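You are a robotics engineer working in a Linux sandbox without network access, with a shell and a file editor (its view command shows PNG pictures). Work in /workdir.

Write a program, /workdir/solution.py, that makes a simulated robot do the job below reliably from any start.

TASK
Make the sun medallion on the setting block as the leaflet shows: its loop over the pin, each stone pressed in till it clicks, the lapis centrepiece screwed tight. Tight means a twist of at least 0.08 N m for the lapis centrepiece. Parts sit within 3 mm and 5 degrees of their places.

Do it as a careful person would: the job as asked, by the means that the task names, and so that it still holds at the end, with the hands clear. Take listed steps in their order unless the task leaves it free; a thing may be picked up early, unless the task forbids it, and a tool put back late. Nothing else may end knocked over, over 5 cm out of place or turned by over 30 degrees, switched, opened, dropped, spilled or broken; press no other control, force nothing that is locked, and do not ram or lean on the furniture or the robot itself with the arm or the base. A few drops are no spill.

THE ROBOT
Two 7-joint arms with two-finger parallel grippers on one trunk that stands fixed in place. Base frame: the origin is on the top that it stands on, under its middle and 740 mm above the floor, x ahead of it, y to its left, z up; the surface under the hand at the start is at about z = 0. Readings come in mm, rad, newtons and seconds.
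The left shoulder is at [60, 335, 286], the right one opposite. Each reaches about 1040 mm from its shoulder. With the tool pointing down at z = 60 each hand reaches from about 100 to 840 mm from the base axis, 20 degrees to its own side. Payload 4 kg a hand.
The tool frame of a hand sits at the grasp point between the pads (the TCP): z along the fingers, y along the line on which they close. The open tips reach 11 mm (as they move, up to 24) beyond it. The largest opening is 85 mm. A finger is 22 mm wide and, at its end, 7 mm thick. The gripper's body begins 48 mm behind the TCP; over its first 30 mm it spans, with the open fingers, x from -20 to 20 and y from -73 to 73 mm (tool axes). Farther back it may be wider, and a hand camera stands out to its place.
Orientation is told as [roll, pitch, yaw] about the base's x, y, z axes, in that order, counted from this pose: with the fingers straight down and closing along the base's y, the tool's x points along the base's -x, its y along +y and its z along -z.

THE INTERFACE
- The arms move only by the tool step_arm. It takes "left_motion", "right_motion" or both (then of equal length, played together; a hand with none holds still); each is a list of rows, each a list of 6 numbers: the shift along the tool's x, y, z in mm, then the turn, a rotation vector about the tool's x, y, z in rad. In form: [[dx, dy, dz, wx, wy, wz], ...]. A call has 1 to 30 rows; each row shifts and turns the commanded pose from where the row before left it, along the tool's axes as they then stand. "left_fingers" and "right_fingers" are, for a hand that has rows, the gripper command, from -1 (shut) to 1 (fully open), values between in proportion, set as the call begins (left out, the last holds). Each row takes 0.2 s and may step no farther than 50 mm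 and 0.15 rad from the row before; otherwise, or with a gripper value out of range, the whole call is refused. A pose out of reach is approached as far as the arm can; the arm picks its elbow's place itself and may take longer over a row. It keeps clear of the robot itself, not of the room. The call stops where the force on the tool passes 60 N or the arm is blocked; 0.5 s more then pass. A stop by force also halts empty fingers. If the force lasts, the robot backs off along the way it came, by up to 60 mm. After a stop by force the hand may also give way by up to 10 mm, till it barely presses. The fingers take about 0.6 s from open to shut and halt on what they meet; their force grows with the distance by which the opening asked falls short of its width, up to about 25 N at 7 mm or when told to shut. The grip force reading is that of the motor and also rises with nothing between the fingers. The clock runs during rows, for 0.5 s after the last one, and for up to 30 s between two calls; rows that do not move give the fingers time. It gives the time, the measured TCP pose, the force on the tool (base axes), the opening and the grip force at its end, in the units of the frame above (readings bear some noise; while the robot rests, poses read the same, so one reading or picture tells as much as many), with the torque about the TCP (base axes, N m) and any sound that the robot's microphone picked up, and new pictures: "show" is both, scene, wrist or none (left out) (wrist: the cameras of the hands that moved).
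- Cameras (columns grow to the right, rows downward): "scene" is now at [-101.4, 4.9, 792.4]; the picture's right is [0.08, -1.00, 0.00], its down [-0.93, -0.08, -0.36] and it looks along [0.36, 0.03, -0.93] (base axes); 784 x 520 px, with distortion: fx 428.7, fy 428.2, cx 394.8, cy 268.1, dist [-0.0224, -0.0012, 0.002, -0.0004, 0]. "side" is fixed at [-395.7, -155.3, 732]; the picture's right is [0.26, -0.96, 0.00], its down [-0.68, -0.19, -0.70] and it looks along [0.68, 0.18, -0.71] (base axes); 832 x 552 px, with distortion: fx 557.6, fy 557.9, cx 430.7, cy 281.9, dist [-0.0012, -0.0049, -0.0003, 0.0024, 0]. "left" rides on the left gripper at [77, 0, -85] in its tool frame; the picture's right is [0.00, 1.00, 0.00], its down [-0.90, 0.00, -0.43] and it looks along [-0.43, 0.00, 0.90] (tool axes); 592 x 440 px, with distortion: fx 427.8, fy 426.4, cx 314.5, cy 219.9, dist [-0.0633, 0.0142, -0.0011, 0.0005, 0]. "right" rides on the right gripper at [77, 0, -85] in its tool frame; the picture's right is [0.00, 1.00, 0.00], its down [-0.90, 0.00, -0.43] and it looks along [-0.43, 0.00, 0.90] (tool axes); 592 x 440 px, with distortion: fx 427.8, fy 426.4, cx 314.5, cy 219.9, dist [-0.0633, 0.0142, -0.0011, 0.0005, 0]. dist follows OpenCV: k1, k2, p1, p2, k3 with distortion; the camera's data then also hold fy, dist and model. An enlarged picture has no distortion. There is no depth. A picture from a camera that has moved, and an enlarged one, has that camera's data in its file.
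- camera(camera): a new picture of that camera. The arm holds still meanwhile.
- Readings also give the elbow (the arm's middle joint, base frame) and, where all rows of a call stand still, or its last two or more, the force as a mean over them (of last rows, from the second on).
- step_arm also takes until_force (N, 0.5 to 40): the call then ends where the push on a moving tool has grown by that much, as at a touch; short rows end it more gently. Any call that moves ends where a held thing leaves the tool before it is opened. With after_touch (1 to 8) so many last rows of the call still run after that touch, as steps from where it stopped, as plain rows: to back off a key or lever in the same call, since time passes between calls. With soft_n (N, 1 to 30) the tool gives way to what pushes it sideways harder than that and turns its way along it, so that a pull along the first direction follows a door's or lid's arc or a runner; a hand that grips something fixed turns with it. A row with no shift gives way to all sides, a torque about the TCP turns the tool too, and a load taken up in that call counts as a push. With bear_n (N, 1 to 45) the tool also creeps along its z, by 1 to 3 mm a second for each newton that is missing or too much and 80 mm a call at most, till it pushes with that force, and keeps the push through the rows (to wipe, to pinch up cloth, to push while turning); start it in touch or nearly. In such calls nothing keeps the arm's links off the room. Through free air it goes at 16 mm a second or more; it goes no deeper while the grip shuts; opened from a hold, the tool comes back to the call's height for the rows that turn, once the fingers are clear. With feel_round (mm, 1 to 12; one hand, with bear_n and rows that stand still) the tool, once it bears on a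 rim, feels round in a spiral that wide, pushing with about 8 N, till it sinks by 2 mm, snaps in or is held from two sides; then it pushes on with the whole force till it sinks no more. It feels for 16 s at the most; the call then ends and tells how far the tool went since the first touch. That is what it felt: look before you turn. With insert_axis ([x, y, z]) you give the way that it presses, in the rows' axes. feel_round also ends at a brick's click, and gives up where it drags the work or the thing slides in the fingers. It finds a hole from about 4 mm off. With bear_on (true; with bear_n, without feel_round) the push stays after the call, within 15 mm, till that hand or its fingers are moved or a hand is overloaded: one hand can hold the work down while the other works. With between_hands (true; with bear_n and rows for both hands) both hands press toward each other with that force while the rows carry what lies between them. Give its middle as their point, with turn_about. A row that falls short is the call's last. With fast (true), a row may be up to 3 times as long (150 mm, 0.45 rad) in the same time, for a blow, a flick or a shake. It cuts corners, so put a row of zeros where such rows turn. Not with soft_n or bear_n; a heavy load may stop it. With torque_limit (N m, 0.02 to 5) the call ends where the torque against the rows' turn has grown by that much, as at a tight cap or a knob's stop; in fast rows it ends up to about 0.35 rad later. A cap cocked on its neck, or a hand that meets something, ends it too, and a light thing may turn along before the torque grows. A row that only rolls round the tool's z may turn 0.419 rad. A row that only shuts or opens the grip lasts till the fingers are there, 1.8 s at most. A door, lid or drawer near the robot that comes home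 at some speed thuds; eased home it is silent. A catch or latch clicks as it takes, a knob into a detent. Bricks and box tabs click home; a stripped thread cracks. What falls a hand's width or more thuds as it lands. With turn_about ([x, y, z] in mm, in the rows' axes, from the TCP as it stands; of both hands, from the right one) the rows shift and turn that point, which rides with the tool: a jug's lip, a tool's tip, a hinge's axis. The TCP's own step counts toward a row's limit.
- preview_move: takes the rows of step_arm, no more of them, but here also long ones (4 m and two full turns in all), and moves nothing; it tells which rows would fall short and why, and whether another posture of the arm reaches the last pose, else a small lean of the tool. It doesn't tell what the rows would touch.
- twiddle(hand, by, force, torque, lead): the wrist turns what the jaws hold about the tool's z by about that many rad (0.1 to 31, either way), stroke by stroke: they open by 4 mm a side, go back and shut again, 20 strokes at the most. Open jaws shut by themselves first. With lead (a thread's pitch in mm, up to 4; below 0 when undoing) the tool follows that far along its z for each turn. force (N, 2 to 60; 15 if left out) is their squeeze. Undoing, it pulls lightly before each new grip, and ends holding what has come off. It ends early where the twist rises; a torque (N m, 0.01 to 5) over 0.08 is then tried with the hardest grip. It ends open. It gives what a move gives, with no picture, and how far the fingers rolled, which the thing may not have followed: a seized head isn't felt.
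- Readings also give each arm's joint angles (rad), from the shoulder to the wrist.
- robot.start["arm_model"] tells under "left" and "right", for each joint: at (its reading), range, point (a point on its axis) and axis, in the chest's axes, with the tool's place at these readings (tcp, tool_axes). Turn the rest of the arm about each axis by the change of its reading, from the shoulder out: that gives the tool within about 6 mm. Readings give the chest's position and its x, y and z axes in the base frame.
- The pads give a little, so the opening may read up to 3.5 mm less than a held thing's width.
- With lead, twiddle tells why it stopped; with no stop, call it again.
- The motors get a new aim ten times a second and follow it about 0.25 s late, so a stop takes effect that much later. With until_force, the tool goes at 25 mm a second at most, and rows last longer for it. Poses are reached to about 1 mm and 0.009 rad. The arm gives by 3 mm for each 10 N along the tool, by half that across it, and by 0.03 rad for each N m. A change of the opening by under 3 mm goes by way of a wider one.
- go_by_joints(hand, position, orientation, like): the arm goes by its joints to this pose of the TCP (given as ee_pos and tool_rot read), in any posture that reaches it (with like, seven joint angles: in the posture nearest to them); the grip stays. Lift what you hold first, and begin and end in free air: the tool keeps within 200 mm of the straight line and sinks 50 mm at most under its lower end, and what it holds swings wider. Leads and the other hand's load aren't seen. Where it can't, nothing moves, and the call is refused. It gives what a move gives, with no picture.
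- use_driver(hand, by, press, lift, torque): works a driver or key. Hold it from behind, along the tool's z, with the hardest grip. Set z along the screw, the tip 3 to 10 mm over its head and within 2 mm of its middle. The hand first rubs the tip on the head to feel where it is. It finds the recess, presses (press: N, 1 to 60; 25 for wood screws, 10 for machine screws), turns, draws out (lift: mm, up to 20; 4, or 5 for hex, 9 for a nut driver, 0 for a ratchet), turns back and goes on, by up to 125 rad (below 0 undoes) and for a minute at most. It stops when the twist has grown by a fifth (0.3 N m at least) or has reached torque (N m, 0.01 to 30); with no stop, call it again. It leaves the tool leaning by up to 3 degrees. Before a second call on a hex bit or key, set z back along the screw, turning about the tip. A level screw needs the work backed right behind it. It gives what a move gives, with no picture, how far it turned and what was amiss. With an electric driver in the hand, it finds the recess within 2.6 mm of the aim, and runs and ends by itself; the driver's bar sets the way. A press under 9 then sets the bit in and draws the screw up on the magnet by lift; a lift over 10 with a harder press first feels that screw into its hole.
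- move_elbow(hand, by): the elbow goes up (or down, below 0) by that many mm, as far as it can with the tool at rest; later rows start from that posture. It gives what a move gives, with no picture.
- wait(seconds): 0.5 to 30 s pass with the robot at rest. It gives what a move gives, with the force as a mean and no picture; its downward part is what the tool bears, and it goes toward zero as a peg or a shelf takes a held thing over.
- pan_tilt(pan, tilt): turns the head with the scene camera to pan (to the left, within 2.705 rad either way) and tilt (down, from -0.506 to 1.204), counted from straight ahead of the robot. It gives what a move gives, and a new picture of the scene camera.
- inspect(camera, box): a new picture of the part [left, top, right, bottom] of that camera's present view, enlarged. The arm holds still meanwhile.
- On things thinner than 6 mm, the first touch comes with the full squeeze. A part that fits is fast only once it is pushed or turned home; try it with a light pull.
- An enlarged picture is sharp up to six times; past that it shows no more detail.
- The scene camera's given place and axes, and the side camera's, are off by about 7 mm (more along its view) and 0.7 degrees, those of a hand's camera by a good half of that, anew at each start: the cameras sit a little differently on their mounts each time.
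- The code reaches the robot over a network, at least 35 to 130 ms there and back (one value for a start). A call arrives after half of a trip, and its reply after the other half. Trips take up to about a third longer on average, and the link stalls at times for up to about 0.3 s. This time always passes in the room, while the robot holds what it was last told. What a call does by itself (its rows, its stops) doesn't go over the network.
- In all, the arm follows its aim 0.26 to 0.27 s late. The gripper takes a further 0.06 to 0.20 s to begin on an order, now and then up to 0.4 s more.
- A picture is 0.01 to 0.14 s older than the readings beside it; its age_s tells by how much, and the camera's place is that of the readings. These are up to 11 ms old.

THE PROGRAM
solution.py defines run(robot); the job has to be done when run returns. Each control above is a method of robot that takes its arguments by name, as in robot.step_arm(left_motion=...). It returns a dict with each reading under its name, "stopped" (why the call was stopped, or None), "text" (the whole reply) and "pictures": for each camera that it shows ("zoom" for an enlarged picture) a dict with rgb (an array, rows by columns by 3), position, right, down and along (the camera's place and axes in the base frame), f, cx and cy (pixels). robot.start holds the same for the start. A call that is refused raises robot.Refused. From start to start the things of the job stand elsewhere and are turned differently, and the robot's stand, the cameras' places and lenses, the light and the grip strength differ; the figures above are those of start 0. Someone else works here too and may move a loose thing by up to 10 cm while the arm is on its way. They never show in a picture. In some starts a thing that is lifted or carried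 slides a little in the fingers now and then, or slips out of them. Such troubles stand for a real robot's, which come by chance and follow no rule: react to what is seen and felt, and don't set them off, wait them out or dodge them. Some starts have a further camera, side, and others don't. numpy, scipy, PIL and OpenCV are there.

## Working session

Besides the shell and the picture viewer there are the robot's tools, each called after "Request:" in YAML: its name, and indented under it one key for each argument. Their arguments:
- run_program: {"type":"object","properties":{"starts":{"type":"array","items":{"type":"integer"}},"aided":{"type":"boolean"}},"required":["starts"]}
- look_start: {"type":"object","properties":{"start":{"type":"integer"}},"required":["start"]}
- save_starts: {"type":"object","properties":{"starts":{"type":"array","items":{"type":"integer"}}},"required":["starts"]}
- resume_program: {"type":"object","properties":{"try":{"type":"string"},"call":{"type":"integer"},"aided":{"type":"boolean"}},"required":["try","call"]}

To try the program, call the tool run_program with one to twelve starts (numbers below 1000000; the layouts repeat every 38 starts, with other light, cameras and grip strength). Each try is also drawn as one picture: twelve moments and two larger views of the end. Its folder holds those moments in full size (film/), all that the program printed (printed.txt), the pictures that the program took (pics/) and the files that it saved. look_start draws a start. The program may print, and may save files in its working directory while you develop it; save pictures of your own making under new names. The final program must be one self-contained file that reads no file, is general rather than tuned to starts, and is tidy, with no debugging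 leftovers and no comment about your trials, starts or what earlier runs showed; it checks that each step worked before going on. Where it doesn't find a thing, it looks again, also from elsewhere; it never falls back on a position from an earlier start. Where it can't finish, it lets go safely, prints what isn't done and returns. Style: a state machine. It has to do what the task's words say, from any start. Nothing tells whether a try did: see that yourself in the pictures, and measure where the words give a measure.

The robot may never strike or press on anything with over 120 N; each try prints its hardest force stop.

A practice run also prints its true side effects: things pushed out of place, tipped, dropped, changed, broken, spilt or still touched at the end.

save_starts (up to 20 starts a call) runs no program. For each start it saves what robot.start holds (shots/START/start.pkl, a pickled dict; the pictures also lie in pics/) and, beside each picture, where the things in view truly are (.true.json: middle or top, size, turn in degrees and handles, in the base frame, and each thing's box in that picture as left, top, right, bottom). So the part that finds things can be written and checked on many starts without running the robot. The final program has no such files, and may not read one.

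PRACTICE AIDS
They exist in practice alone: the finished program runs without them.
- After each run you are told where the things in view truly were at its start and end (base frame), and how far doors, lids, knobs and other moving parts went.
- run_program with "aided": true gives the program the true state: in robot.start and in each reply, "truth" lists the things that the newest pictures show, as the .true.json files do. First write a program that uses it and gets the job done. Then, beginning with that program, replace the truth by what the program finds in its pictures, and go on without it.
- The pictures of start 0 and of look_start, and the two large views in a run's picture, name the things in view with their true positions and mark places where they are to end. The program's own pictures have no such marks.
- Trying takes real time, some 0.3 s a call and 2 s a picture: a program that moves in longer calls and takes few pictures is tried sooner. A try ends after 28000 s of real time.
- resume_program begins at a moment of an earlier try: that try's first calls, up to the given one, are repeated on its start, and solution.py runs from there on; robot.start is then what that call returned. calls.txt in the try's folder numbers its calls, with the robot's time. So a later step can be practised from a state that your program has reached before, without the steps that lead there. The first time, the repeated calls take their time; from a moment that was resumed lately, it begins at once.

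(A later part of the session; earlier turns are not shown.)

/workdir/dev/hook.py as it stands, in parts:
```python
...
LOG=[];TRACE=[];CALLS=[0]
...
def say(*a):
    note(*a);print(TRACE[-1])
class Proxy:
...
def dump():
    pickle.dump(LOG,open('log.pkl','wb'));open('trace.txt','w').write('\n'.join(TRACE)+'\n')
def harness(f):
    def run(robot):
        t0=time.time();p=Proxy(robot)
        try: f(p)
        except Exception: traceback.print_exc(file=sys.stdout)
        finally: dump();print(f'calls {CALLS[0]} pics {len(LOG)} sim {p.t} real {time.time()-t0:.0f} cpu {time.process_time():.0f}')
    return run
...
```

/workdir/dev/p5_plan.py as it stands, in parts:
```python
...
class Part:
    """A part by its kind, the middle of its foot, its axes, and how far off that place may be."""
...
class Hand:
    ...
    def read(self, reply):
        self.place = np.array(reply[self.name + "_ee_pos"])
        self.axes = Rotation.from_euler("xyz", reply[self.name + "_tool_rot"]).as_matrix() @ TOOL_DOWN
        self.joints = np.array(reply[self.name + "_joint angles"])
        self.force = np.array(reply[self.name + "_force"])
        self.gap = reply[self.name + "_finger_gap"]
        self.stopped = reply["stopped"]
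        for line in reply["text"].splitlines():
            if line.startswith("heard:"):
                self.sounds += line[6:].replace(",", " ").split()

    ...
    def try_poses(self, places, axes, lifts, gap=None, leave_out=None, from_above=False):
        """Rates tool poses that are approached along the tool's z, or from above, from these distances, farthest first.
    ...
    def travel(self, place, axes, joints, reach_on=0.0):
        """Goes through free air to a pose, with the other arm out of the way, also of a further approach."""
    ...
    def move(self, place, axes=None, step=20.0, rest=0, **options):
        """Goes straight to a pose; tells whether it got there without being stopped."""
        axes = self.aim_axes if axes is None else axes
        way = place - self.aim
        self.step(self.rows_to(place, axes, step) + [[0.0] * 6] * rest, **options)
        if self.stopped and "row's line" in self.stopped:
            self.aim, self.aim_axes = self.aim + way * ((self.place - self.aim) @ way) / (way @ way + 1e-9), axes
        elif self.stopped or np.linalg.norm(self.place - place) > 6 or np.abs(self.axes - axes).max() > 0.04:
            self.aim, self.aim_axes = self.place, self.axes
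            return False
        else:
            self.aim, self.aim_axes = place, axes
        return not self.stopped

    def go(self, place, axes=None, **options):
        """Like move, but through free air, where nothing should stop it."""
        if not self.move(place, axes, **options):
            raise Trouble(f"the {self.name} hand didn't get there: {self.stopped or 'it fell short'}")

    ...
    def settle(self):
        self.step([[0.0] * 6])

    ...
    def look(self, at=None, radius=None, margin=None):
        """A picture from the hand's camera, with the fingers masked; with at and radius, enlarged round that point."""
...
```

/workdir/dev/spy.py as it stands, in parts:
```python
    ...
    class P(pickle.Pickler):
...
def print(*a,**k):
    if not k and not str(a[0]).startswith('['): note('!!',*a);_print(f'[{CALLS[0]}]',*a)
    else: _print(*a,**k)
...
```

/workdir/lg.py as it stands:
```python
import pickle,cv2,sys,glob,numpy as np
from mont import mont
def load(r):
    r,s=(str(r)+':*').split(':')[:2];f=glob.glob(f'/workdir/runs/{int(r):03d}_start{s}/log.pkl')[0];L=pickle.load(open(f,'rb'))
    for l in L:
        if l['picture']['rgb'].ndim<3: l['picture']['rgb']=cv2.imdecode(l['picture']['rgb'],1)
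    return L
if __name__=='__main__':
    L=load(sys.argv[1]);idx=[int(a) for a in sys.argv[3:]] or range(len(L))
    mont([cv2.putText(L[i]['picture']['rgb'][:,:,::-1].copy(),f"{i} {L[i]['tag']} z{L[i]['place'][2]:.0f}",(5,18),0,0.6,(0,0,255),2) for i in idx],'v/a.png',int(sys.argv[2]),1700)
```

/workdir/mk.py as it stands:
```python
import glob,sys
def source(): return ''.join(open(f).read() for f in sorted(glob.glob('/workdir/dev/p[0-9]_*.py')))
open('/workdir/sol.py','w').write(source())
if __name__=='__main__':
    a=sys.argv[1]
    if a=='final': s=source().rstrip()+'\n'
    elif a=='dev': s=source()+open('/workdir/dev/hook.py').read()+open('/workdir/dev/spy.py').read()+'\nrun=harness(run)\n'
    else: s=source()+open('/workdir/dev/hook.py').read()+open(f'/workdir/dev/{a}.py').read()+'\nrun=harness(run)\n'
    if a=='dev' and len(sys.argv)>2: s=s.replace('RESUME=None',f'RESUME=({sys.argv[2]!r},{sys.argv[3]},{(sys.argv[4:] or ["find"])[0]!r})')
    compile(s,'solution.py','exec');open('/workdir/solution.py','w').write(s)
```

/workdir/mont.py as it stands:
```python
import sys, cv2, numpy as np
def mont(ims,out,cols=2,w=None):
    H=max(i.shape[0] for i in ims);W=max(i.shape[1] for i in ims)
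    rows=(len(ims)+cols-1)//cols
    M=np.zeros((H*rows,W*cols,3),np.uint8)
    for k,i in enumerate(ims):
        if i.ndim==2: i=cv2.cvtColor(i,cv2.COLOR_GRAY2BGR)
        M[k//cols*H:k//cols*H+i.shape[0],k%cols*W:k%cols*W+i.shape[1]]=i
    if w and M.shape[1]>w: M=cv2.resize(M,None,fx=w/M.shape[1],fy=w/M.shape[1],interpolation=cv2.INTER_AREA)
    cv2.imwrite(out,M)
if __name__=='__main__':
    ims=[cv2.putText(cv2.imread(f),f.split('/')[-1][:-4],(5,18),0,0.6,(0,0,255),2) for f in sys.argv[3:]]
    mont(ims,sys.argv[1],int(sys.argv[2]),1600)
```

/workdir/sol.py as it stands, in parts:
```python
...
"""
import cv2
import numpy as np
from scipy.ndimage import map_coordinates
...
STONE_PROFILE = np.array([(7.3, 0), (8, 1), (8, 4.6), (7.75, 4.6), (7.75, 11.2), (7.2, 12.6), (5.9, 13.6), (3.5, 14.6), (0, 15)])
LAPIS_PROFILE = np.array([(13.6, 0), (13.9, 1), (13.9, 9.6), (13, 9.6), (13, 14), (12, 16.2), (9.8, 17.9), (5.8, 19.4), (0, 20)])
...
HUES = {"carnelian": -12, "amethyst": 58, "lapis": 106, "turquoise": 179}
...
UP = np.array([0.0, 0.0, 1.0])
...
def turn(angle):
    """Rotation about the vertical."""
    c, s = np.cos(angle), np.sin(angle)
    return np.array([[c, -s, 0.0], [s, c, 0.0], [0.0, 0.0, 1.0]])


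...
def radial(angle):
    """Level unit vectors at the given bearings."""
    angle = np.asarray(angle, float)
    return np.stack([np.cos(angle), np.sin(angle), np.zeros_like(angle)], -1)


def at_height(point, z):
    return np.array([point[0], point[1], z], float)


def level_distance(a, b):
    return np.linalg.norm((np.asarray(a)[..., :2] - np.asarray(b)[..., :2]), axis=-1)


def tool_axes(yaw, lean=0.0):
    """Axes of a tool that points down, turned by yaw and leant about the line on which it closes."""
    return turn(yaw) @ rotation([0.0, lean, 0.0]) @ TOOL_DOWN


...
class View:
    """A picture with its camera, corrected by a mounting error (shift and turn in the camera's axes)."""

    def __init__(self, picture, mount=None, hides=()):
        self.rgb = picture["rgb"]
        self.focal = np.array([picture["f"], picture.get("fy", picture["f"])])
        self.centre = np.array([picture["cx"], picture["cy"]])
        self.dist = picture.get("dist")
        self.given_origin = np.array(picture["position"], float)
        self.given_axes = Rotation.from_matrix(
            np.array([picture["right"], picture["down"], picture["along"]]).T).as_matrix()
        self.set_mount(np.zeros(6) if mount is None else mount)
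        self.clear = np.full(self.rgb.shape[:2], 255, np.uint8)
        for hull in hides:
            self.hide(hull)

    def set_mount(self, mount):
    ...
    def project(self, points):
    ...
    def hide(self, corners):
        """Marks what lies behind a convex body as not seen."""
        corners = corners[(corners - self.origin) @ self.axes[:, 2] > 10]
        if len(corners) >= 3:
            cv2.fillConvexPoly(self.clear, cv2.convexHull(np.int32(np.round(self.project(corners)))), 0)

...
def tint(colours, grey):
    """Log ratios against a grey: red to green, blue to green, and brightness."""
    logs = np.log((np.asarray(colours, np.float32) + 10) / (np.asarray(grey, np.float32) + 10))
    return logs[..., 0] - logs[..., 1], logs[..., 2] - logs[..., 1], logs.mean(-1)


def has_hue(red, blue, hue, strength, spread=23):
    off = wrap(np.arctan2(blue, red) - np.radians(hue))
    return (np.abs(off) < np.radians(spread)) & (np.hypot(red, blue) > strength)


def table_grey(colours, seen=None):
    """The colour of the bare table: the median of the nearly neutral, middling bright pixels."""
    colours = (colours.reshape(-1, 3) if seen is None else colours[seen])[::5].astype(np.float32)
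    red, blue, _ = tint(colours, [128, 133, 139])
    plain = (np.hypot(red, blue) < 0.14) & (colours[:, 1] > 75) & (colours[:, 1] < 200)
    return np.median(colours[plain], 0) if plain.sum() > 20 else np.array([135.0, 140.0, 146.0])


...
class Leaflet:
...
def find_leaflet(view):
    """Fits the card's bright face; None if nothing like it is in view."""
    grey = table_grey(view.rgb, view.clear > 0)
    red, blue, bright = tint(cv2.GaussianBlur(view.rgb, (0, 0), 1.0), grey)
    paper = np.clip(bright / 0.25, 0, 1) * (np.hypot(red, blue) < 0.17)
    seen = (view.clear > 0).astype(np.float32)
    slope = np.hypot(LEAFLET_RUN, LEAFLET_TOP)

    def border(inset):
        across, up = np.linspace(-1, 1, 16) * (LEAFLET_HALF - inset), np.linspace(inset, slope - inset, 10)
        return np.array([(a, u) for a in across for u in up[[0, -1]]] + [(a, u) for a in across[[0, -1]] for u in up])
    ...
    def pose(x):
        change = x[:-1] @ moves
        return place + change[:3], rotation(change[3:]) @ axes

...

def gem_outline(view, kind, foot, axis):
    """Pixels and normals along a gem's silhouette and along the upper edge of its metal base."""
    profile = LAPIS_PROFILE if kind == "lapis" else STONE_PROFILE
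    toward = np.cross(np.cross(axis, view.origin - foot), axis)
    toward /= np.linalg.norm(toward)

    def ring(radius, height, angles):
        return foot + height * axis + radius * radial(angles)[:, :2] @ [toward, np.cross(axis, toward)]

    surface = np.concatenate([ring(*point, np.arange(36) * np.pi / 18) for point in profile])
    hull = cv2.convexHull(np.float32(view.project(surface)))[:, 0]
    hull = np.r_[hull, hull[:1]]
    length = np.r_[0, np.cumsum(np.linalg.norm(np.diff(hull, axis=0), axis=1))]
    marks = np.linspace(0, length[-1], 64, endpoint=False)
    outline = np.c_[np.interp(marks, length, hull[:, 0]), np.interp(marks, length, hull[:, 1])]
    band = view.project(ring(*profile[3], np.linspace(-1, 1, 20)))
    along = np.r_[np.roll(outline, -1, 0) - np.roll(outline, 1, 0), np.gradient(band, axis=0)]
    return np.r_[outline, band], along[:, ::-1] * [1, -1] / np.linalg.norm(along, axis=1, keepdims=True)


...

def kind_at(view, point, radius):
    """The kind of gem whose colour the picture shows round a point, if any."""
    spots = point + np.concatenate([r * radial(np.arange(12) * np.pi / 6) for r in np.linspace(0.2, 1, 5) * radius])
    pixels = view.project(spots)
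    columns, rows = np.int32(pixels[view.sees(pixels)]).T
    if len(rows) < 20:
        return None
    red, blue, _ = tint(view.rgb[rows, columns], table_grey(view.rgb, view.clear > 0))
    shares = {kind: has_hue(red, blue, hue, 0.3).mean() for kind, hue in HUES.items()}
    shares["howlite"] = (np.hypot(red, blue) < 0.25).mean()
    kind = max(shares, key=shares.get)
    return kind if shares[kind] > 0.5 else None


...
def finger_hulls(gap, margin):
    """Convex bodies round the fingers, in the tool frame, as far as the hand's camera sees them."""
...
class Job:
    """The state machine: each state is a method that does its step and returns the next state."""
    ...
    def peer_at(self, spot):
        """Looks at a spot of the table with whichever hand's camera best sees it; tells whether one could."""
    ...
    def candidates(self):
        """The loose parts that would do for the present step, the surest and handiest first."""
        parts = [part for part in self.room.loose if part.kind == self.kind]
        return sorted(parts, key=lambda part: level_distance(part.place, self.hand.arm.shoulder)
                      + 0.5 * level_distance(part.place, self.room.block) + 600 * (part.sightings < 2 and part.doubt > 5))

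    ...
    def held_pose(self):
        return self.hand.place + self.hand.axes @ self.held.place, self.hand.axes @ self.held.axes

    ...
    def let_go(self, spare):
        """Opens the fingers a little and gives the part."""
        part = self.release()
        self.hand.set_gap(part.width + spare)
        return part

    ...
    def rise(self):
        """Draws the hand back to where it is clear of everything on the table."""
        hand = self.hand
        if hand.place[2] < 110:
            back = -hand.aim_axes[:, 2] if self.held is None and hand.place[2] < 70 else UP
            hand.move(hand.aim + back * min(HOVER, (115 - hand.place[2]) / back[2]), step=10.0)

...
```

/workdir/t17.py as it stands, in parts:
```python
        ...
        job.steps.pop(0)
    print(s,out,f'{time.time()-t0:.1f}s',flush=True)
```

```bash
cd /workdir; python3 - <<'E'
def sub(f,a,b,c=1):
    s=open(f).read();assert a in s,(f,a);open(f,'w').write(s.replace(a,b,c))
P5='dev/p5_plan.py'
sub(P5,'''        self.stopped = reply["stopped"]
''','''        self.stopped = reply["stopped"]
        self.fell_short = "out of reach" in reply["text"]
''')
sub(P5,'''        elif self.stopped or np.linalg.norm(self.place - place) > 6 or np.abs(self.axes - axes).max() > 0.04:
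''','''        elif self.stopped or self.fell_short:
''')
sub('mk.py','''    else: s=source()''','''    elif a[0]=='x': s=source()+open('/workdir/dev/hook.py').read()+open('/workdir/dev/spy.py').read()+open(f'/workdir/dev/{a}.py').read()+'\\nrun=harness(run)\\n'
    else: s=source()''')
sub('mk.py',"if a=='dev' and len","if a[0] in 'dx' and len")
E
cat > dev/x1.py <<'E'
def shoot(job,P,kind,h):
    A=h.aim_axes;r=32 if kind=='lapis' else 24
    for dy,z in((0,109),(70,109),(-70,109),(0,60 if kind=='lapis' else 52)):
        pl=at_height(P,z+(P[2]>30)*50)+dy*A[:,1];q,c=h.try_poses(pl,A,[0])
        if c[0]<6: continue
        try: h.travel(pl,A,q[0])
        except NoWay: continue
        h.settle()
        if (dy,z)==(0,109): h.look();LOG[-1]['tag']='full';LOG[-1]['gem']=(kind,P)
        h.look(P,r);LOG[-1]['gem']=(kind,P)
    h.go(h.aim+50*UP)
def drops(job):
    rng=np.random.default_rng(int(job.room.block[0]*10))
    for kind in ('howlite','howlite','lapis','carnelian','amethyst','turquoise','howlite','lapis'):
        try:
            job.steps=[(kind,22.5)];job.room.plate=Part('plate',job.room.block,0.)
            c=[p for p in job.candidates() if p.sightings>1 or p.doubt>5]
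            if not c: continue
            st=job.find
            while st.__name__ in('find','approach','grasp'): st=st()
            h=job.hand;job.room.plate=None
            h.go(at_height(h.aim,rng.uniform(100,130)))
            yaw=np.arctan2(-h.aim_axes[0,1],h.aim_axes[1,1])
            for lean in (rng.uniform(0.7,1.15),0.5,0.2):
                A=tool_axes(yaw,lean);q,c=h.try_poses(h.aim,A,[0])
                if c[0]>15: break
            h.travel(h.aim,A,q[0]);at=job.held_pose()[0];job.let_go(20);h.settle()
            job.peer_at(at_height(at,0));h=job.hand
            T=[t for t in Proxy.truth if t['name'].startswith(kind)];P=np.array(min(T,key=lambda t:level_distance(t['centre'],at))['centre'])
            say('dropped',kind,'lean',lean,'from',at,'to',P,'rolled',level_distance(P,at))
            job.room.loose=[p for p in job.room.loose if level_distance(p.place,P)>12]
            shoot(job,P,kind,h)
            if P[2]<7.6 or 9.6<P[2]<10.4 and kind=='lapis': job.room.loose.append(Part(kind,at_height(P,0),2.))
        except Exception as e: say('fail',kind,repr(e));job.rise()
def run(robot):
    job=Job(robot);pickle.dump(dict(robot.start),open('first.pkl','wb'));st=job.survey
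    while st.__name__!='find': st=st()
    drops(job)
E
sed -i "s/    if a\[0\] in 'dx'/    if a[0] in 'dx'/" mk.py; python3 mk.py x1; python3 -c "
import json;print(json.dumps(json.load(open('shots/1/pics/000_scene.true.json')))[:700])" 2>/dev/null || ls shots/1 shots/1/pics
```

```text
{"time_s": 0.0, "things": [{"name": "brass sun plate", "centre": [328.0, 368.0, 10.0], "size": [138.0, 139.0, 20.0], "yaw": 48.0, "tilt": 0, "foot_top_z": [0.0, 20.0], "box": [244, 233, 301, 284]}, {"name": "carnelian stone", "centre": [319.0, 9.0, 7.0], "size": [16.0, 16.0, 15.0], "yaw": 148.0, "tilt": 0, "foot_top_z": [0.0, 15.0], "box": [419, 273, 427, 282]}, {"name": "carnelian stone", "centre": [441.0, 190.0, 7.0], "size": [16.0, 16.0, 15.0], "yaw": 88.0, "tilt": 0, "foot_top_z": [0.0, 15.0], "box": [351, 221, 358, 229]}, {"name": "howlite stone", "centre": [336.0, -170.0, 7.0], "size": [16.0, 16.0, 15.0], "yaw": -138.0, "tilt": 0, "foot_top_z": [0.0, 15.0], "box": [498, 276, 506, 284]}
```

Request:
run_program:
  starts: [5,6,7,8]
  aided: true

```text
start 5: the program ran to its end; ended at 335 s after 244 calls; force stops 0; side effects: none; picture: runs/019_start5/film.png
truly, at the start (base frame, mm): brass sun plate middle [231.0, 213.0, 10.0], turned 24.0 degrees; carnelian stone middle [249.0, 94.0, 7.0], turned 132.0 degrees; carnelian stone middle [255.0, -3.0, 7.0], turned 91.0 degrees; howlite stone middle [320.0, -70.0, 7.0], turned -138.0 degrees; howlite stone middle [486.0, -239.0, 7.0], turned -28.0 degrees; turquoise stone middle [263.0, -332.0, 7.0], turned 144.0 degrees; turquoise stone middle [298.0, -127.0, 7.0], turned -13.0 degrees; amethyst stone middle [225.0, -199.0, 7.0], turned 100.0 degrees; amethyst stone middle [376.0, -96.0, 7.0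], turned -109.0 degrees; lapis centrepiece middle [238.0, -62.0, 10.0], turned 63.0 degrees; leaflet middle [586.0, 14.0, 133.0], turned -90.0 degrees
truly, at the end (base frame, mm): brass sun plate middle [231.0, 213.0, 10.0], turned 24.0 degrees; carnelian stone middle [260.0, 71.0, 7.0], turned 143.0 degrees; carnelian stone middle [255.0, -3.0, 7.0], turned 91.0 degrees; howlite stone middle [613.0, -572.0, 8.0], turned -64.0 degrees; howlite stone middle [470.0, -157.0, 7.0], turned -152.0 degrees; turquoise stone middle [263.0, -332.0, 7.0], turned 144.0 degrees; turquoise stone middle [300.0, -192.0, 8.0], turned 20.0 degrees; amethyst stone middle [225.0, -199.0, 7.0], turned 100.0 degrees; amethyst stone middle [453.0, -156.0, 7.0], turned -140.0 degrees; lapis centrepiece middle [382.0, -138.0, 12.0], turned 48.0 degrees; leaflet middle [586.0, 14.0, 133.0], turned -90.0 degrees
[48] dropped howlite lean 0.50 from [326.68 -57.29 100.13] to [395. -72.   7.] rolled 69.88
[76] dropped howlite lean 0.96 from [395.43 -72.84  91.57] to [ 461. -107.    8.] rolled 73.93
[103] dropped lapis lean 0.50 from [248.47 -69.71 100.31] to [ 382. -138.   12.] rolled 149.98
[131] dropped carnelian lean 0.20 from [254.16  89.9   72.19] to [260.  71.   7.] rolled 19.78
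[159] dropped amethyst lean 0.50 from [ 382.2  -106.87   96.93] to [ 464. -165.    8.] rolled 100.35
[186] dropped turquoise lean 1.10 from [ 283.49 -151.74   99.14] to [ 300. -192.    8.] rolled 43.51
[230] dropped howlite lean 0.50 from [ 485.33 -224.73   75.41] to [ 470. -157.    7.] rolled 69.44
[244] calls 244 pics 73 sim 335.3 real 220 cpu 13

start 6: the program ran to its end; ended at 366 s after 245 calls; force stops 0; side effects: none; picture: runs/019_start6/film.png
truly, at the start (base frame, mm): brass sun plate middle [255.0, 420.0, 10.0], turned -157.0 degrees; carnelian stone middle [212.0, -2.0, 7.0], turned 139.0 degrees; carnelian stone middle [141.0, 205.0, 7.0], turned -130.0 degrees; howlite stone middle [310.0, -84.0, 7.0], turned -46.0 degrees; howlite stone middle [192.0, 162.0, 7.0], turned -65.0 degrees; turquoise stone middle [80.0, -119.0, 7.0], turned -124.0 degrees; turquoise stone middle [81.0, -231.0, 7.0], turned -9.0 degrees; amethyst stone middle [301.0, -36.0, 7.0], turned 77.0 degrees; amethyst stone middle [306.0, 250.0, 7.0], turned 2.0 degrees; lapis centrepiece middle [123.0, 151.0, 10.0], turned -11.0 degrees; leaflet middle [486.0, 115.0, 133.0], turned -90.0 degrees
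truly, at the end (base frame, mm): brass sun plate middle [255.0, 420.0, 10.0], turned -157.0 degrees; carnelian stone middle [170.0, -35.0, 7.0], turned 139.0 degrees; carnelian stone middle [141.0, 218.0, 7.0], turned -162.0 degrees; howlite stone middle [292.0, -74.0, 7.0], turned -36.0 degrees; howlite stone middle [174.0, 175.0, 7.0], turned -98.0 degrees; turquoise stone middle [38.0, -215.0, 8.0], turned 172.0 degrees; turquoise stone middle [81.0, -232.0, 7.0], turned -9.0 degrees; amethyst stone middle [215.0, -40.0, 7.0], turned 91.0 degrees; amethyst stone middle [306.0, 250.0, 7.0], turned 2.0 degrees; lapis centrepiece middle [76.0, 216.0, 10.0], turned -4.0 degrees; leaflet middle [486.0, 115.0, 133.0], turned -90.0 degrees
[46] dropped howlite lean 0.96 from [174.11 177.99  88.07] to [175. 181.   7.] rolled 3.14
[76] dropped howlite lean 0.83 from [292.86 -73.03  99.31] to [292. -74.   7.] rolled 1.30
[105] dropped lapis lean 1.05 from [ 99.02 151.28  86.79] to [180. 141.  10.] rolled 81.63
[134] dropped carnelian lean 0.92 from [191.7  -14.9   91.76] to [170. -35.   7.] rolled 29.58
[162] dropped amethyst lean 0.50 from [287.32 -37.02  93.68] to [215. -40.   7.] rolled 72.39
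[191] dropped turquoise lean 0.50 from [  80.54 -133.61   78.  ] to [  38. -215.    8.] rolled 91.83
[212] dropped howlite lean 0.72 from [161.15 194.84  96.15] to [175. 172.   7.] rolled 26.71
[241] dropped lapis lean 0.73 from [166.75 154.29  83.57] to [ 76. 216.  10.] rolled 109.74
[245] calls 245 pics 67 sim 365.9 real 235 cpu 11

start 7: the program ran to its end; ended at 301 s after 209 calls; force stops 0; side effects: none; picture: runs/019_start7/film.png
truly, at the start (base frame, mm): brass sun plate middle [412.0, 210.0, 10.0], turned 168.0 degrees; carnelian stone middle [419.0, -333.0, 7.0], turned 45.0 degrees; carnelian stone middle [439.0, -192.0, 7.0], turned 28.0 degrees; howlite stone middle [319.0, 55.0, 7.0], turned -123.0 degrees; howlite stone middle [312.0, -43.0, 7.0], turned -81.0 degrees; turquoise stone middle [393.0, -137.0, 7.0], turned 164.0 degrees; turquoise stone middle [252.0, -107.0, 7.0], turned 78.0 degrees; amethyst stone middle [387.0, -219.0, 7.0], turned -162.0 degrees; amethyst stone middle [351.0, -80.0, 7.0], turned -178.0 degrees; lapis centrepiece middle [189.0, 76.0, 10.0], turned -153.0 degrees; leaflet middle [645.0, -45.0, 133.0], turned -91.0 degrees
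truly, at the end (base frame, mm): brass sun plate middle [412.0, 210.0, 10.0], turned 168.0 degrees; carnelian stone middle [419.0, -333.0, 7.0], turned 45.0 degrees; carnelian stone middle [456.0, -133.0, 8.0], turned 0.0 degrees; howlite stone middle [333.0, 90.0, 8.0], turned 164.0 degrees; howlite stone middle [304.0, 42.0, 7.0], turned -72.0 degrees; turquoise stone middle [393.0, -137.0, 7.0], turned 164.0 degrees; turquoise stone middle [165.0, -100.0, 7.0], turned 84.0 degrees; amethyst stone middle [387.0, -219.0, 7.0], turned -162.0 degrees; amethyst stone middle [356.0, -49.0, 7.0], turned 81.0 degrees; lapis centrepiece middle [180.0, 194.0, 10.0], turned -155.0 degrees; leaflet middle [645.0, -45.0, 133.0], turned -91.0 degrees
[47] dropped howlite lean 0.86 from [329.49  74.33  86.52] to [333.  90.   8.] rolled 16.06
[75] dropped howlite lean 0.50 from [310.21 -29.88 104.  ] to [304.  42.   7.] rolled 72.15
[103] dropped lapis lean 0.50 from [189.35  89.7   91.85] to [180. 194.  10.] rolled 104.72
[118] dropped carnelian lean 0.20 from [ 438.55 -184.79   91.58] to [ 455. -134.    7.] rolled 53.39
[147] dropped amethyst lean 0.50 from [364.45 -72.23  96.34] to [356. -49.   7.] rolled 24.72
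[172] dropped turquoise lean 0.92 from [ 227.23 -106.54   92.36] to [ 165. -100.    7.] rolled 62.58
[195] dropped howlite lean 0.50 from [ 456.22 -121.75   98.23] to [304.  42.   7.] rolled 223.57
[209] calls 209 pics 60 sim 300.9 real 187 cpu 10

start 8: the program ran to its end; ended at 267 s after 163 calls; force stops 0; side effects: none; picture: runs/019_start8/film.png
truly, at the start (base frame, mm): brass sun plate middle [269.0, 304.0, 10.0], turned 76.0 degrees; carnelian stone middle [144.0, 97.0, 7.0], turned 83.0 degrees; carnelian stone middle [279.0, -75.0, 7.0], turned -129.0 degrees; howlite stone middle [149.0, -6.0, 7.0], turned -1.0 degrees; howlite stone middle [213.0, 114.0, 7.0], turned 27.0 degrees; turquoise stone middle [285.0, 22.0, 7.0], turned 95.0 degrees; turquoise stone middle [219.0, -45.0, 7.0], turned 79.0 degrees; amethyst stone middle [239.0, 62.0, 7.0], turned 29.0 degrees; amethyst stone middle [336.0, 2.0, 7.0], turned 83.0 degrees; lapis centrepiece middle [278.0, 454.0, 10.0], turned -83.0 degrees; leaflet middle [478.0, 101.0, 133.0], turned -92.0 degrees
truly, at the end (base frame, mm): brass sun plate middle [269.0, 304.0, 10.0], turned 76.0 degrees; carnelian stone middle [94.0, 128.0, 7.0], turned 58.0 degrees; carnelian stone middle [279.0, -75.0, 7.0], turned -129.0 degrees; howlite stone middle [76.0, -99.0, 8.0], turned -53.0 degrees; howlite stone middle [212.0, 116.0, 7.0], turned 29.0 degrees; turquoise stone middle [285.0, 22.0, 7.0], turned 95.0 degrees; turquoise stone middle [177.0, -7.0, 8.0], turned -14.0 degrees; amethyst stone middle [203.0, 103.0, 8.0], turned 69.0 degrees; amethyst stone middle [336.0, 2.0, 7.0], turned 83.0 degrees; lapis centrepiece middle [250.0, 450.0, 10.0], turned -90.0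 degrees; leaflet middle [478.0, 101.0, 133.0], turned -92.0 degrees
[38] fail howlite Trouble('the fingers met something on the way to the howlite')
[53] dropped howlite lean 0.94 from [131.72 -22.56 102.29] to [ 76. -99.   8.] rolled 94.59
[69] dropped lapis lean 0.50 from [285.84 452.01  78.05] to [250. 450.  10.] rolled 35.89
[90] dropped carnelian lean 0.99 from [126.66 114.57  99.29] to [ 94. 128.   7.] rolled 35.32
[120] dropped amethyst lean 1.08 from [226.14  84.    93.87] to [203. 103.   8.] rolled 29.94
[148] dropped turquoise lean 0.70 from [202.27 -54.36 101.71] to [177.  -7.   8.] rolled 53.68
[162] fail howlite Trouble('there is no room to grip the howlite')
[163] calls 163 pics 43 sim 266.8 real 164 cpu 10
```

```bash
cd /workdir; cat > t19.py <<'E'
import lg,cv2,numpy as np,pickle
from mont import mont
def groups():
    G=[]
    for s in (5,6,7,8):
        L=lg.load(f'19:{s}')
        for l in L:
            if 'gem' not in l: continue
            kind,P=l['gem']
            if not G or G[-1]['s']!=s or not np.array_equal(G[-1]['P'],P) or l['tag']=='full': G.append(dict(s=s,kind=kind,P=P,full=None,z=[]))
            if l['tag']=='full': G[-1]['full']=l
            else: G[-1]['z'].append(l)
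    for g in G:
        l=g['z'][-1];T=[t for t in l['truth'] if t['name'].startswith(g['kind'])]
        g['t']=min(T,key=lambda t:np.hypot(*(np.array(t['centre'])-g['P'])[:2]))
    return G
if __name__=='__main__':
    G=groups();ims=[]
    for i,g in enumerate(G):
        print(i,g['s'],g['kind'],g['P'],g['t']['centre'],g['t']['tilt'],g['t']['foot_top_z'],len(g['z']))
        for l in (g['z'][0],g['z'][-1]):
            im=l['picture']['rgb'][:,:,::-1];h,w=im.shape[:2];im=cv2.resize(im[:,(w-h)//2:(w+h)//2],(200,200),interpolation=cv2.INTER_AREA)
            ims.append(cv2.putText(im,f"{i} t{g['t']['tilt']}",(3,14),0,0.5,(0,0,255),1))
    print(l['picture']['rgb'].shape)
    mont(ims,'v/a.png',8,1600)
E
python3 t19.py
```

```text
0 5 howlite [395. -72.   7.] [395.0, -72.0, 7.0] 0 [0.0, 15.0] 3
1 5 howlite [ 461. -107.    8.] [385.0, -145.0, 8.0] 90 [-3.0, 19.0] 4
2 5 lapis [ 382. -138.   12.] [382.0, -138.0, 12.0] 134 [-9.0, 32.0] 4
3 5 carnelian [260.  71.   7.] [260.0, 71.0, 7.0] 0 [0.0, 15.0] 4
4 5 amethyst [ 464. -165.    8.] [464.0, -165.0, 8.0] 90 [0.0, 16.0] 3
5 5 turquoise [ 300. -192.    8.] [300.0, -192.0, 8.0] 90 [-3.0, 19.0] 4
6 5 howlite [ 470. -157.    7.] [470.0, -157.0, 7.0] 0 [0.0, 15.0] 4
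7 6 howlite [175. 181.   7.] [175.0, 181.0, 7.0] 0 [0.0, 15.0] 3
8 6 howlite [292. -74.   7.] [292.0, -74.0, 7.0] 0 [0.0, 15.0] 4
9 6 lapis [180. 141.  10.] [180.0, 141.0, 10.0] 0 [0.0, 20.0] 4
10 6 carnelian [170. -35.   7.] [170.0, -35.0, 7.0] 180 [0.0, 15.0] 4
11 6 amethyst [215. -40.   7.] [215.0, -40.0, 7.0] 0 [0.0, 15.0] 4
12 6 turquoise [  38. -215.    8.] [38.0, -215.0, 8.0] 90 [-3.0, 19.0] 1
13 6 howlite [175. 172.   7.] [175.0, 172.0, 7.0] 0 [0.0, 15.0] 4
14 6 lapis [ 76. 216.  10.] [76.0, 216.0, 10.0] 0 [0.0, 20.0] 1
15 7 howlite [333.  90.   8.] [333.0, 90.0, 8.0] 90 [-3.0, 19.0] 4
16 7 howlite [304.  42.   7.] [304.0, 42.0, 7.0] 0 [0.0, 15.0] 4
17 7 carnelian [ 455. -134.    7.] [455.0, -134.0, 7.0] 180 [0.0, 15.0] 4
18 7 amethyst [356. -49.   7.] [356.0, -49.0, 7.0] 0 [0.0, 15.0] 3
19 7 turquoise [ 165. -100.    7.] [165.0, -100.0, 7.0] 0 [0.0, 15.0] 2
20 7 howlite [304.  42.   7.] [304.0, 42.0, 7.0] 0 [0.0, 15.0] 4
21 8 lapis [250. 450.  10.] [250.0, 450.0, 10.0] 0 [0.0, 20.0] 1
22 8 carnelian [ 94. 128.   7.] [94.0, 128.0, 7.0] 180 [0.0, 15.0] 4
23 8 amethyst [203. 103.   8.] [203.0, 103.0, 8.0] 90 [-3.0, 19.0] 4
24 8 turquoise [177.  -7.   8.] [177.0, -7.0, 8.0] 130 [-3.0, 19.0] 4
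(444, 592, 3)
```

View /workdir/v/a.png

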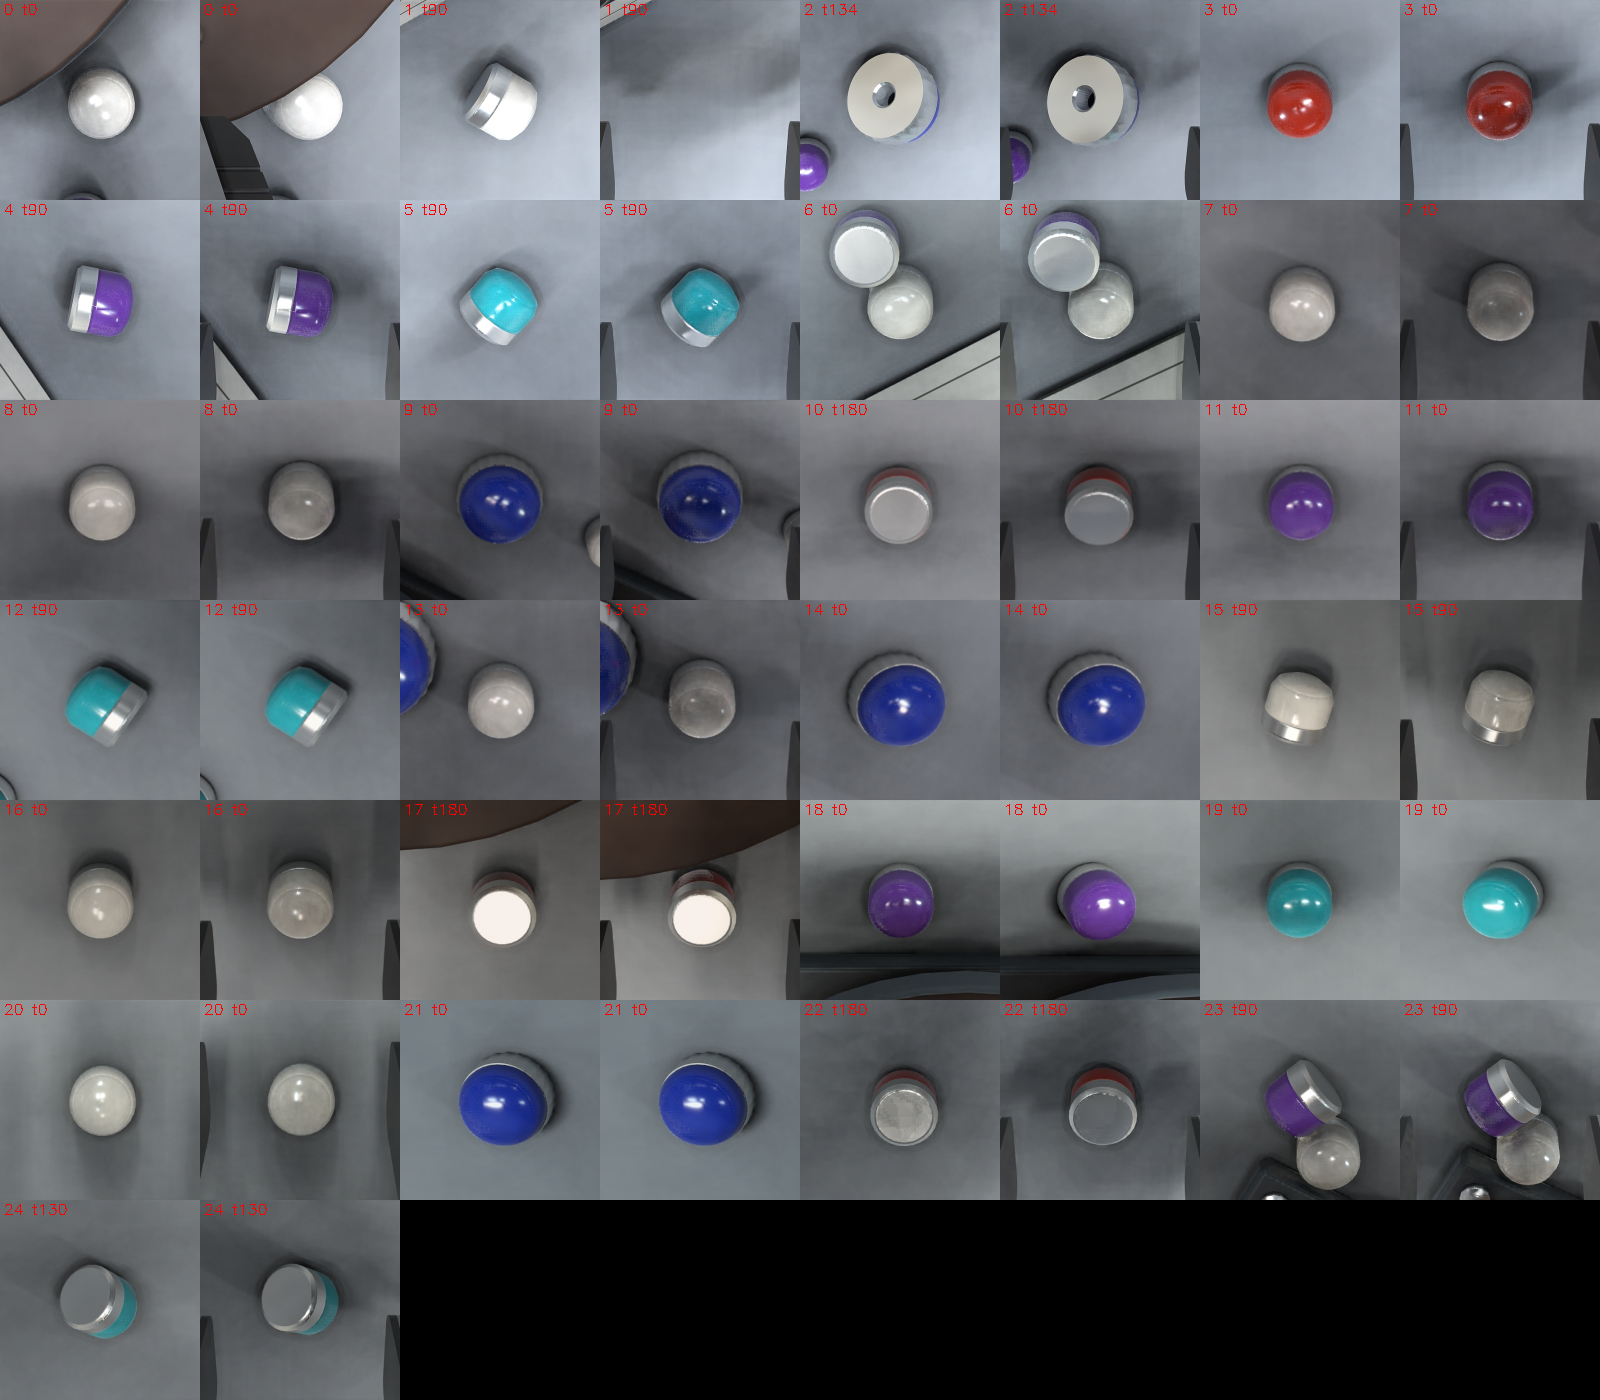

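```bash
cd /workdir; cp -r dev dev_bak1; python3 - <<'E'
s=open('dev/p3_fit.py').read()
a=s.index('def gem_outline')
s=s[:a]+'''def gem_profile(kind):
    """A gem's profile as (radius, height over its middle)."""
    profile = LAPIS_PROFILE if kind == "lapis" else STONE_PROFILE
    return profile - [0, profile[-1, 1] / 2]


def rest_height(kind, axis):
    """How high a gem's middle is over what it lies on, when its axis points this way."""
    return (gem_profile(kind) @ [np.hypot(*axis[:2]), -axis[2]]).max()


class GemShape:
    """What a view shows of a gem in a given pose: its edges, and spots on its stone and on its metal base."""

    def __init__(self, view, kind, middle, axis):
        profile, eye = gem_profile(kind), unit(view.origin - middle)
        toward = unit(eye - axis * (eye @ axis))

        def ring(radius, height, angles):
            return height * axis + radius * radial(angles)[:, :2] @ [toward, np.cross(axis, toward)]

        circle = np.arange(36) * np.pi / 18
        hull = cv2.convexHull(np.float32(view.project(middle + np.concatenate([ring(*point, circle) for point in profile]))))
        hull = np.r_[hull[:, 0], hull[:1, 0]]
        length = np.r_[0, np.cumsum(np.linalg.norm(np.diff(hull, axis=0), axis=1))]
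        marks = np.linspace(0, length[-1], 64, endpoint=False)
        curves = [np.c_[np.interp(marks, length, hull[:, 0]), np.interp(marks, length, hull[:, 1])],
                  view.project(middle + ring(*profile[3], np.linspace(-1, 1, 20)))]
        if eye @ axis < -0.2:
            curves.append(view.project(middle + ring(*profile[0], circle)))
        along = np.concatenate([np.gradient(curve, axis=0) for curve in curves])
        self.edges, self.normals = np.concatenate(curves), along[:, ::-1] * [1, -1] / np.linalg.norm(along, axis=1)[:, None]

        self.spots, self.areas = [], []   # the areas of the metal count negative
        faces = np.r_[[[0, profile[0, 1]]], profile]
        for index, (low, high) in enumerate(zip(faces, faces[1:])):
            (radius, height), (wider, higher) = (low + high) / 2, high - low
            facing = ring(higher, -wider, circle[::2]) @ eye
            shown = facing > 0.2 * np.hypot(wider, higher)
            self.spots.append(view.project(middle + ring(radius, height, circle[::2])[shown]))
            self.areas.append(facing[shown] * radius * (1 if index > 3 else -1))
        self.spots, self.areas = np.concatenate(self.spots), np.concatenate(self.areas)
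        self.areas /= np.abs(self.areas).sum()


class GemFinder:
    """Rates poses of a gem by the edges and colours in one view."""

    def __init__(self, view, near, blur):
        self.view = view
        pixel = np.linalg.norm(near - view.origin) / view.focal[0]
        sigma = max(1.0, blur / pixel)
        smooth = cv2.GaussianBlur(view.rgb.astype(np.float32), (0, 0), sigma)
        logs = np.log(smooth + 25) * sigma * (view.clear > 0)[..., None]
        seen = cv2.erode(view.clear, np.ones((5, 5), np.uint8))[..., None] > 0
        self.slopes = [np.float32(np.gradient(logs, axis=axis) * seen) for axis in (1, 0)]
        red, blue, _ = tint(smooth, view.grey)
        self.tints = {kind: np.float32(has_hue(red, blue, hue, 0.24) & seen[..., 0]) for kind, hue in HUES.items()}
        self.tinted = sum(self.tints.values())

    @staticmethod
    def read(image, pixels):
        pixels = np.float32(pixels)
        return cv2.remap(image, pixels[..., 0], pixels[..., 1], cv2.INTER_LINEAR)

    def rate(self, kind, middle, axis, shifts):
        """How well the picture fits the gem at each of these shifts from its middle."""
        shape = GemShape(self.view, kind, middle, axis)
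        moves = (self.view.project(middle + shifts) - self.view.project(middle))[:, None]
        right, down = [self.read(slope, shape.edges + moves) for slope in self.slopes]
        x, y = np.float32(shape.normals.T[..., None])
        across, along = [np.sqrt((part * part).sum(-1)) for part in (right * x + down * y, down * x - right * y)]
        edges = (across - along) / (across + along + 0.03)
        return (edges - 0.2).sum(1) / 84 + 0.2 + 0.4 * self.read(self.tinted, shape.spots + moves) @ shape.areas

    def shares(self, kind, middle, axis):
        """How much of the gem's outline is covered by its stone, and by each kind's colour there."""
        shape = GemShape(self.view, kind, middle, axis)
        areas = np.clip(shape.areas, 0, None)
        return np.array([areas.sum()] + [self.read(mask, shape.spots[None])[0] @ areas for mask in self.tints.values()])


def grid(spans, step, ways):
    """Shifts along these directions, by up to the spans."""
    return np.stack(np.meshgrid(*[np.arange(-(s // step), s // step + 1) * step for s in spans]), -1).reshape(-1, len(spans)) @ ways


def fit_gem(view, kind, middle, spans, ways=np.eye(3)[:2], axis=UP):
    """Slides a gem along these directions, by up to the spans, to where it fits a view best; gives its middle and the fit."""
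    for reach, step in ((spans, 0.4), ((0.45, 0.45), 0.08)):
        shifts = grid(reach, step, ways)
        scores = GemFinder(view, middle, step / 2 + 0.05).rate(kind, middle, axis, shifts)
        middle = middle + shifts[scores.argmax()]
    return middle, scores.max()


def tilted(tilt, bearings):
    return np.sin(tilt) * radial(bearings) + np.cos(tilt) * UP


# The ways in which a gem can lie on the table: upright, on its side, on the slope of its crown or upside down.
RESTING = np.r_[[UP], tilted(np.pi / 2, np.arange(30) * np.pi / 15), tilted(2.3, np.arange(20) * np.pi / 10), [-UP]]
LEANING = np.concatenate([tilted(tilt, np.arange(n) * 2 * np.pi / n) for tilt, n in ((0.35, 8), (0.7, 14), (1.15, 20), (1.95, 20), (2.75, 8))])


def pose_gem(views, kind, near, on_table):
    """Finds how a gem of this size lies near a point: on the table, or else at any height and tilt.

    Gives its middle, its axis, the fit and the kind that its colour tells.
    """
    def best(axis, middle, spans, step):
        middle = at_height(middle, rest_height(kind, axis)) if on_table else middle
        shifts = grid(spans, step, np.eye(3)[:len(spans)])
        scores = np.mean([finder.rate(kind, middle, axis, shifts) for finder in finders], 0)
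        return scores.max(), middle + shifts[scores.argmax()], axis

    finders = [GemFinder(view, near, 0.45) for view in views]
    axes, spans = (RESTING, (8, 8)) if on_table else (np.r_[RESTING, LEANING], (5, 5, 5))
    poses = sorted((best(axis, near, spans, 0.8 if on_table else 1.1) for axis in axes), key=lambda pose: -pose[0])
    finders = [GemFinder(view, near, 0.18) for view in views]
    nudges = (0.0, -0.07, 0.07)
    score, middle, axis = max((best(turn(nudge) @ axis, middle, (0.9,) * len(spans), 0.29) for _, middle, axis in poses[:6]
                               for nudge in nudges), key=lambda pose: pose[0])
    stone, *tints = np.sum([finder.shares(kind, middle, axis) for finder in finders], 0)
    return middle, axis, score, list(HUES)[np.argmax(tints)] if max(tints) > 0.25 * stone else "howlite"


def kind_at(view, point, radius):
'''+s[s.index('def kind_at(view, point, radius):\n')+len('def kind_at(view, point, radius):\n'):]
s=s.replace('table_grey(view.rgb, view.clear > 0))','view.grey)')
open('dev/p3_fit.py','w').write(s)
def sub(f,a,b,c=1):
    s=open(f).read();assert a in s,(f,a);open(f,'w').write(s.replace(a,b,c))
sub('dev/p1_head.py','''def at_height''','''def unit(vector):
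    return vector / (np.linalg.norm(vector) + 1e-12)


def at_height''')
sub('dev/p2_vision.py','''    def __init__(self, picture, mount=None, hides=()):''','''    def __init__(self, picture, mount=None):''')
sub('dev/p2_vision.py','''        for hull in hides:
            self.hide(hull)
''','''
    @cached_property
    def grey(self):
        return table_grey(self.rgb, self.clear > 0)
''')
sub('dev/p2_vision.py','table_grey(view.rgb, view.clear > 0)','view.grey',9)
sub('dev/p1_head.py','import cv2\n','from functools import cached_property\n\nimport cv2\n')
E
cat > t20.py <<'E'
import mk,time,sys
from sol import *
from t19 import groups,mont
np.set_printoptions(precision=2,suppress=True,linewidth=200)
def view(l):
    v=View(l['picture'],l['mount'])
    for h in finger_hulls(l['gap'],1.0): v.hide(l['place']+h@l['axes'].T)
    return v
def draw(v,kind,m,a,txt):
    im=v.rgb[:,:,::-1].copy();S=GemShape(v,kind,m,a)
    for p in S.edges: cv2.circle(im,tuple(np.int32(np.round(p))),2,(0,255,0),-1)
    c=np.int32(v.project(m));r=int(1.7*gem_profile(kind)[2,0]*v.focal[0]/np.linalg.norm(m-v.origin))
    im=cv2.resize(cv2.getRectSubPix(im,(2*r,2*r),tuple(map(float,c))),(200,200),interpolation=cv2.INTER_AREA)
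    return cv2.putText(im,txt,(3,14),0,0.5,(0,0,255),1)
if __name__=='__main__':
  G=groups();ims=[];rng=np.random.default_rng(0)
  for i,g in enumerate(G):
    V=[view(l) for l in g['z']];near=g['P']+np.r_[rng.uniform(-4,4,2),0];o=f"{i} {g['kind'][:4]} t{g['t']['tilt']}";t0=time.time()
    for sel in ([0],[-1],[0,1][:len(V)]):
        m,a,sc,k=pose_gem([V[j] for j in sel],g['kind'],near,True)
        o+=f" | {(m-g['P'])[:2]} {np.degrees(np.arccos(a[2])):.0f}@{np.degrees(np.arctan2(a[1],a[0])):.0f} {sc:.2f} {k[:4]}"
        if sel==[0]: ims.append(draw(V[0],g['kind'],m,a,str(i)))
    print(o,f'{time.time()-t0:.1f}s')
  mont(ims,'v/a.png',7,1400)
E
python3 t20.py
```

```text
0 howl t0 | [ 0.59 -0.24] 180@0 0.76 howl | [-0.79  0.56] 180@0 0.22 howl | [ 0.3  -0.75] 0@0 0.49 howl 3.1s
1 howl t90 | [-0.98 -0.45] 90@-152 0.65 howl | [  0.33 -11.94] 90@-12 0.09 howl | [-0.98 -0.45] 90@-152 0.60 howl 2.3s
2 lapi t134 | [-0.4   0.32] 132@-176 0.66 lapi | [-0.18  0.32] 132@-176 0.66 howl | [-0.18 -0.41] 132@-166 0.62 lapi 2.9s
3 carn t0 | [ 0.27 -0.27] 0@0 0.96 carn | [ 0.56 -0.56] 0@0 0.90 carn | [-0.24  0.02] 0@0 0.93 carn 4.0s
4 amet t90 | [-0.74  0.57] 90@140 0.84 amet | [-0.74  0.28] 90@140 0.82 amet | [-0.45  0.28] 90@140 0.82 amet 3.1s
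5 turq t90 | [0.35 0.31] 90@112 0.92 turq | [0.93 0.31] 90@108 1.02 turq | [0.35 0.31] 90@112 0.85 turq 2.6s
6 howl t0 | [-0.92  0.27] 180@0 0.65 howl | [-1.72  0.27] 180@0 0.50 howl | [ 0.46 -0.24] 0@0 0.55 howl 2.7s
7 howl t0 | [-0.56  0.1 ] 180@0 0.79 howl | [-0.85 -0.19] 180@0 0.72 howl | [-0.56 -0.19] 180@0 0.63 howl 2.5s
8 howl t0 | [-0.8   0.62] 180@0 0.86 howl | [-1.09  0.33] 180@0 0.72 howl | [-0.58  1.42] 180@0 0.64 howl 2.6s
9 lapi t0 | [0.58 0.4 ] 0@0 0.78 lapi | [ 0.8 -0.4] 0@0 0.81 lapi | [0.22 0.47] 0@0 0.82 lapi 3.0s
10 carn t180 | [ 0.23 -0.1 ] 180@0 0.90 carn | [ 0.23 -0.1 ] 180@0 0.92 carn | [ 0.23 -0.1 ] 180@0 0.78 carn 2.7s
11 amet t0 | [0.78 0.38] 0@0 0.92 amet | [1.36 0.09] 0@0 1.02 amet | [1.07 0.09] 0@0 0.90 amet 2.5s
12 turq t90 | [-0.17  0.16] 90@-96 0.83 turq | [-0.17  0.16] 90@-96 0.83 turq | [-0.17  0.16] 90@-96 0.83 turq 1.8s
13 howl t0 | [-1.11  0.14] 180@0 0.78 howl | [-0.82 -0.44] 180@0 0.65 howl | [-1.4   0.36] 180@0 0.64 howl 3.0s
14 lapi t0 | [1.19 0.91] 0@0 0.81 lapi | [1.19 0.91] 0@0 0.81 lapi | [1.19 0.91] 0@0 0.81 lapi 2.2s
15 howl t90 | [-0.09 -0.6 ] 90@72 0.54 howl | [-0.09 -0.6 ] 90@72 0.56 howl | [-0.09 -0.6 ] 90@72 0.52 howl 3.3s
16 howl t0 | [-0.01  1.26] 180@0 0.73 howl | [ 0.28 -0.05] 0@0 0.63 howl | [ 0.28 -0.34] 0@0 0.59 howl 4.2s
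17 carn t180 | [ 0.71 -0.72] 180@0 0.64 carn | [ 0.49 -0.72] 180@0 0.67 carn | [ 0.71 -1.01] 180@0 0.64 carn 2.2s
18 amet t0 | [ 1.49 -0.37] 0@0 0.94 amet | [ 0.98 -0.08] 0@0 0.92 amet | [ 1.49 -0.37] 0@0 0.92 amet 2.4s
19 turq t0 | [ 0.78 -0.05] 0@0 0.94 turq | [ 0.78 -0.34] 0@0 0.95 turq | [ 0.2  -0.05] 0@0 0.92 turq 3.6s
20 howl t0 | [0.86 0.68] 180@0 0.85 howl | [1.15 1.26] 180@0 0.80 howl | [ 0.86 -0.12] 0@0 0.51 howl 3.2s
21 lapi t0 | [0.24 1.1 ] 0@0 0.88 lapi | [0.24 1.1 ] 0@0 0.88 lapi | [0.24 1.1 ] 0@0 0.88 lapi 1.8s
22 carn t180 | [ 0.44 -0.59] 180@0 0.84 carn | [ 0.44 -0.3 ] 180@0 0.86 carn | [ 0.73 -0.37] 180@0 0.75 carn 2.1s
23 amet t90 | [ 0.51 -0.03] 90@-20 0.81 amet | [ 0.44 -0.1 ] 90@-20 0.90 amet | [ 0.51 -0.32] 90@-20 0.79 amet 2.3s
24 turq t130 | [-0.42  0.55] 132@68 0.83 turq | [-0.64  0.26] 132@68 0.93 turq | [-0.42  0.55] 132@72 0.73 turq 2.9s
```

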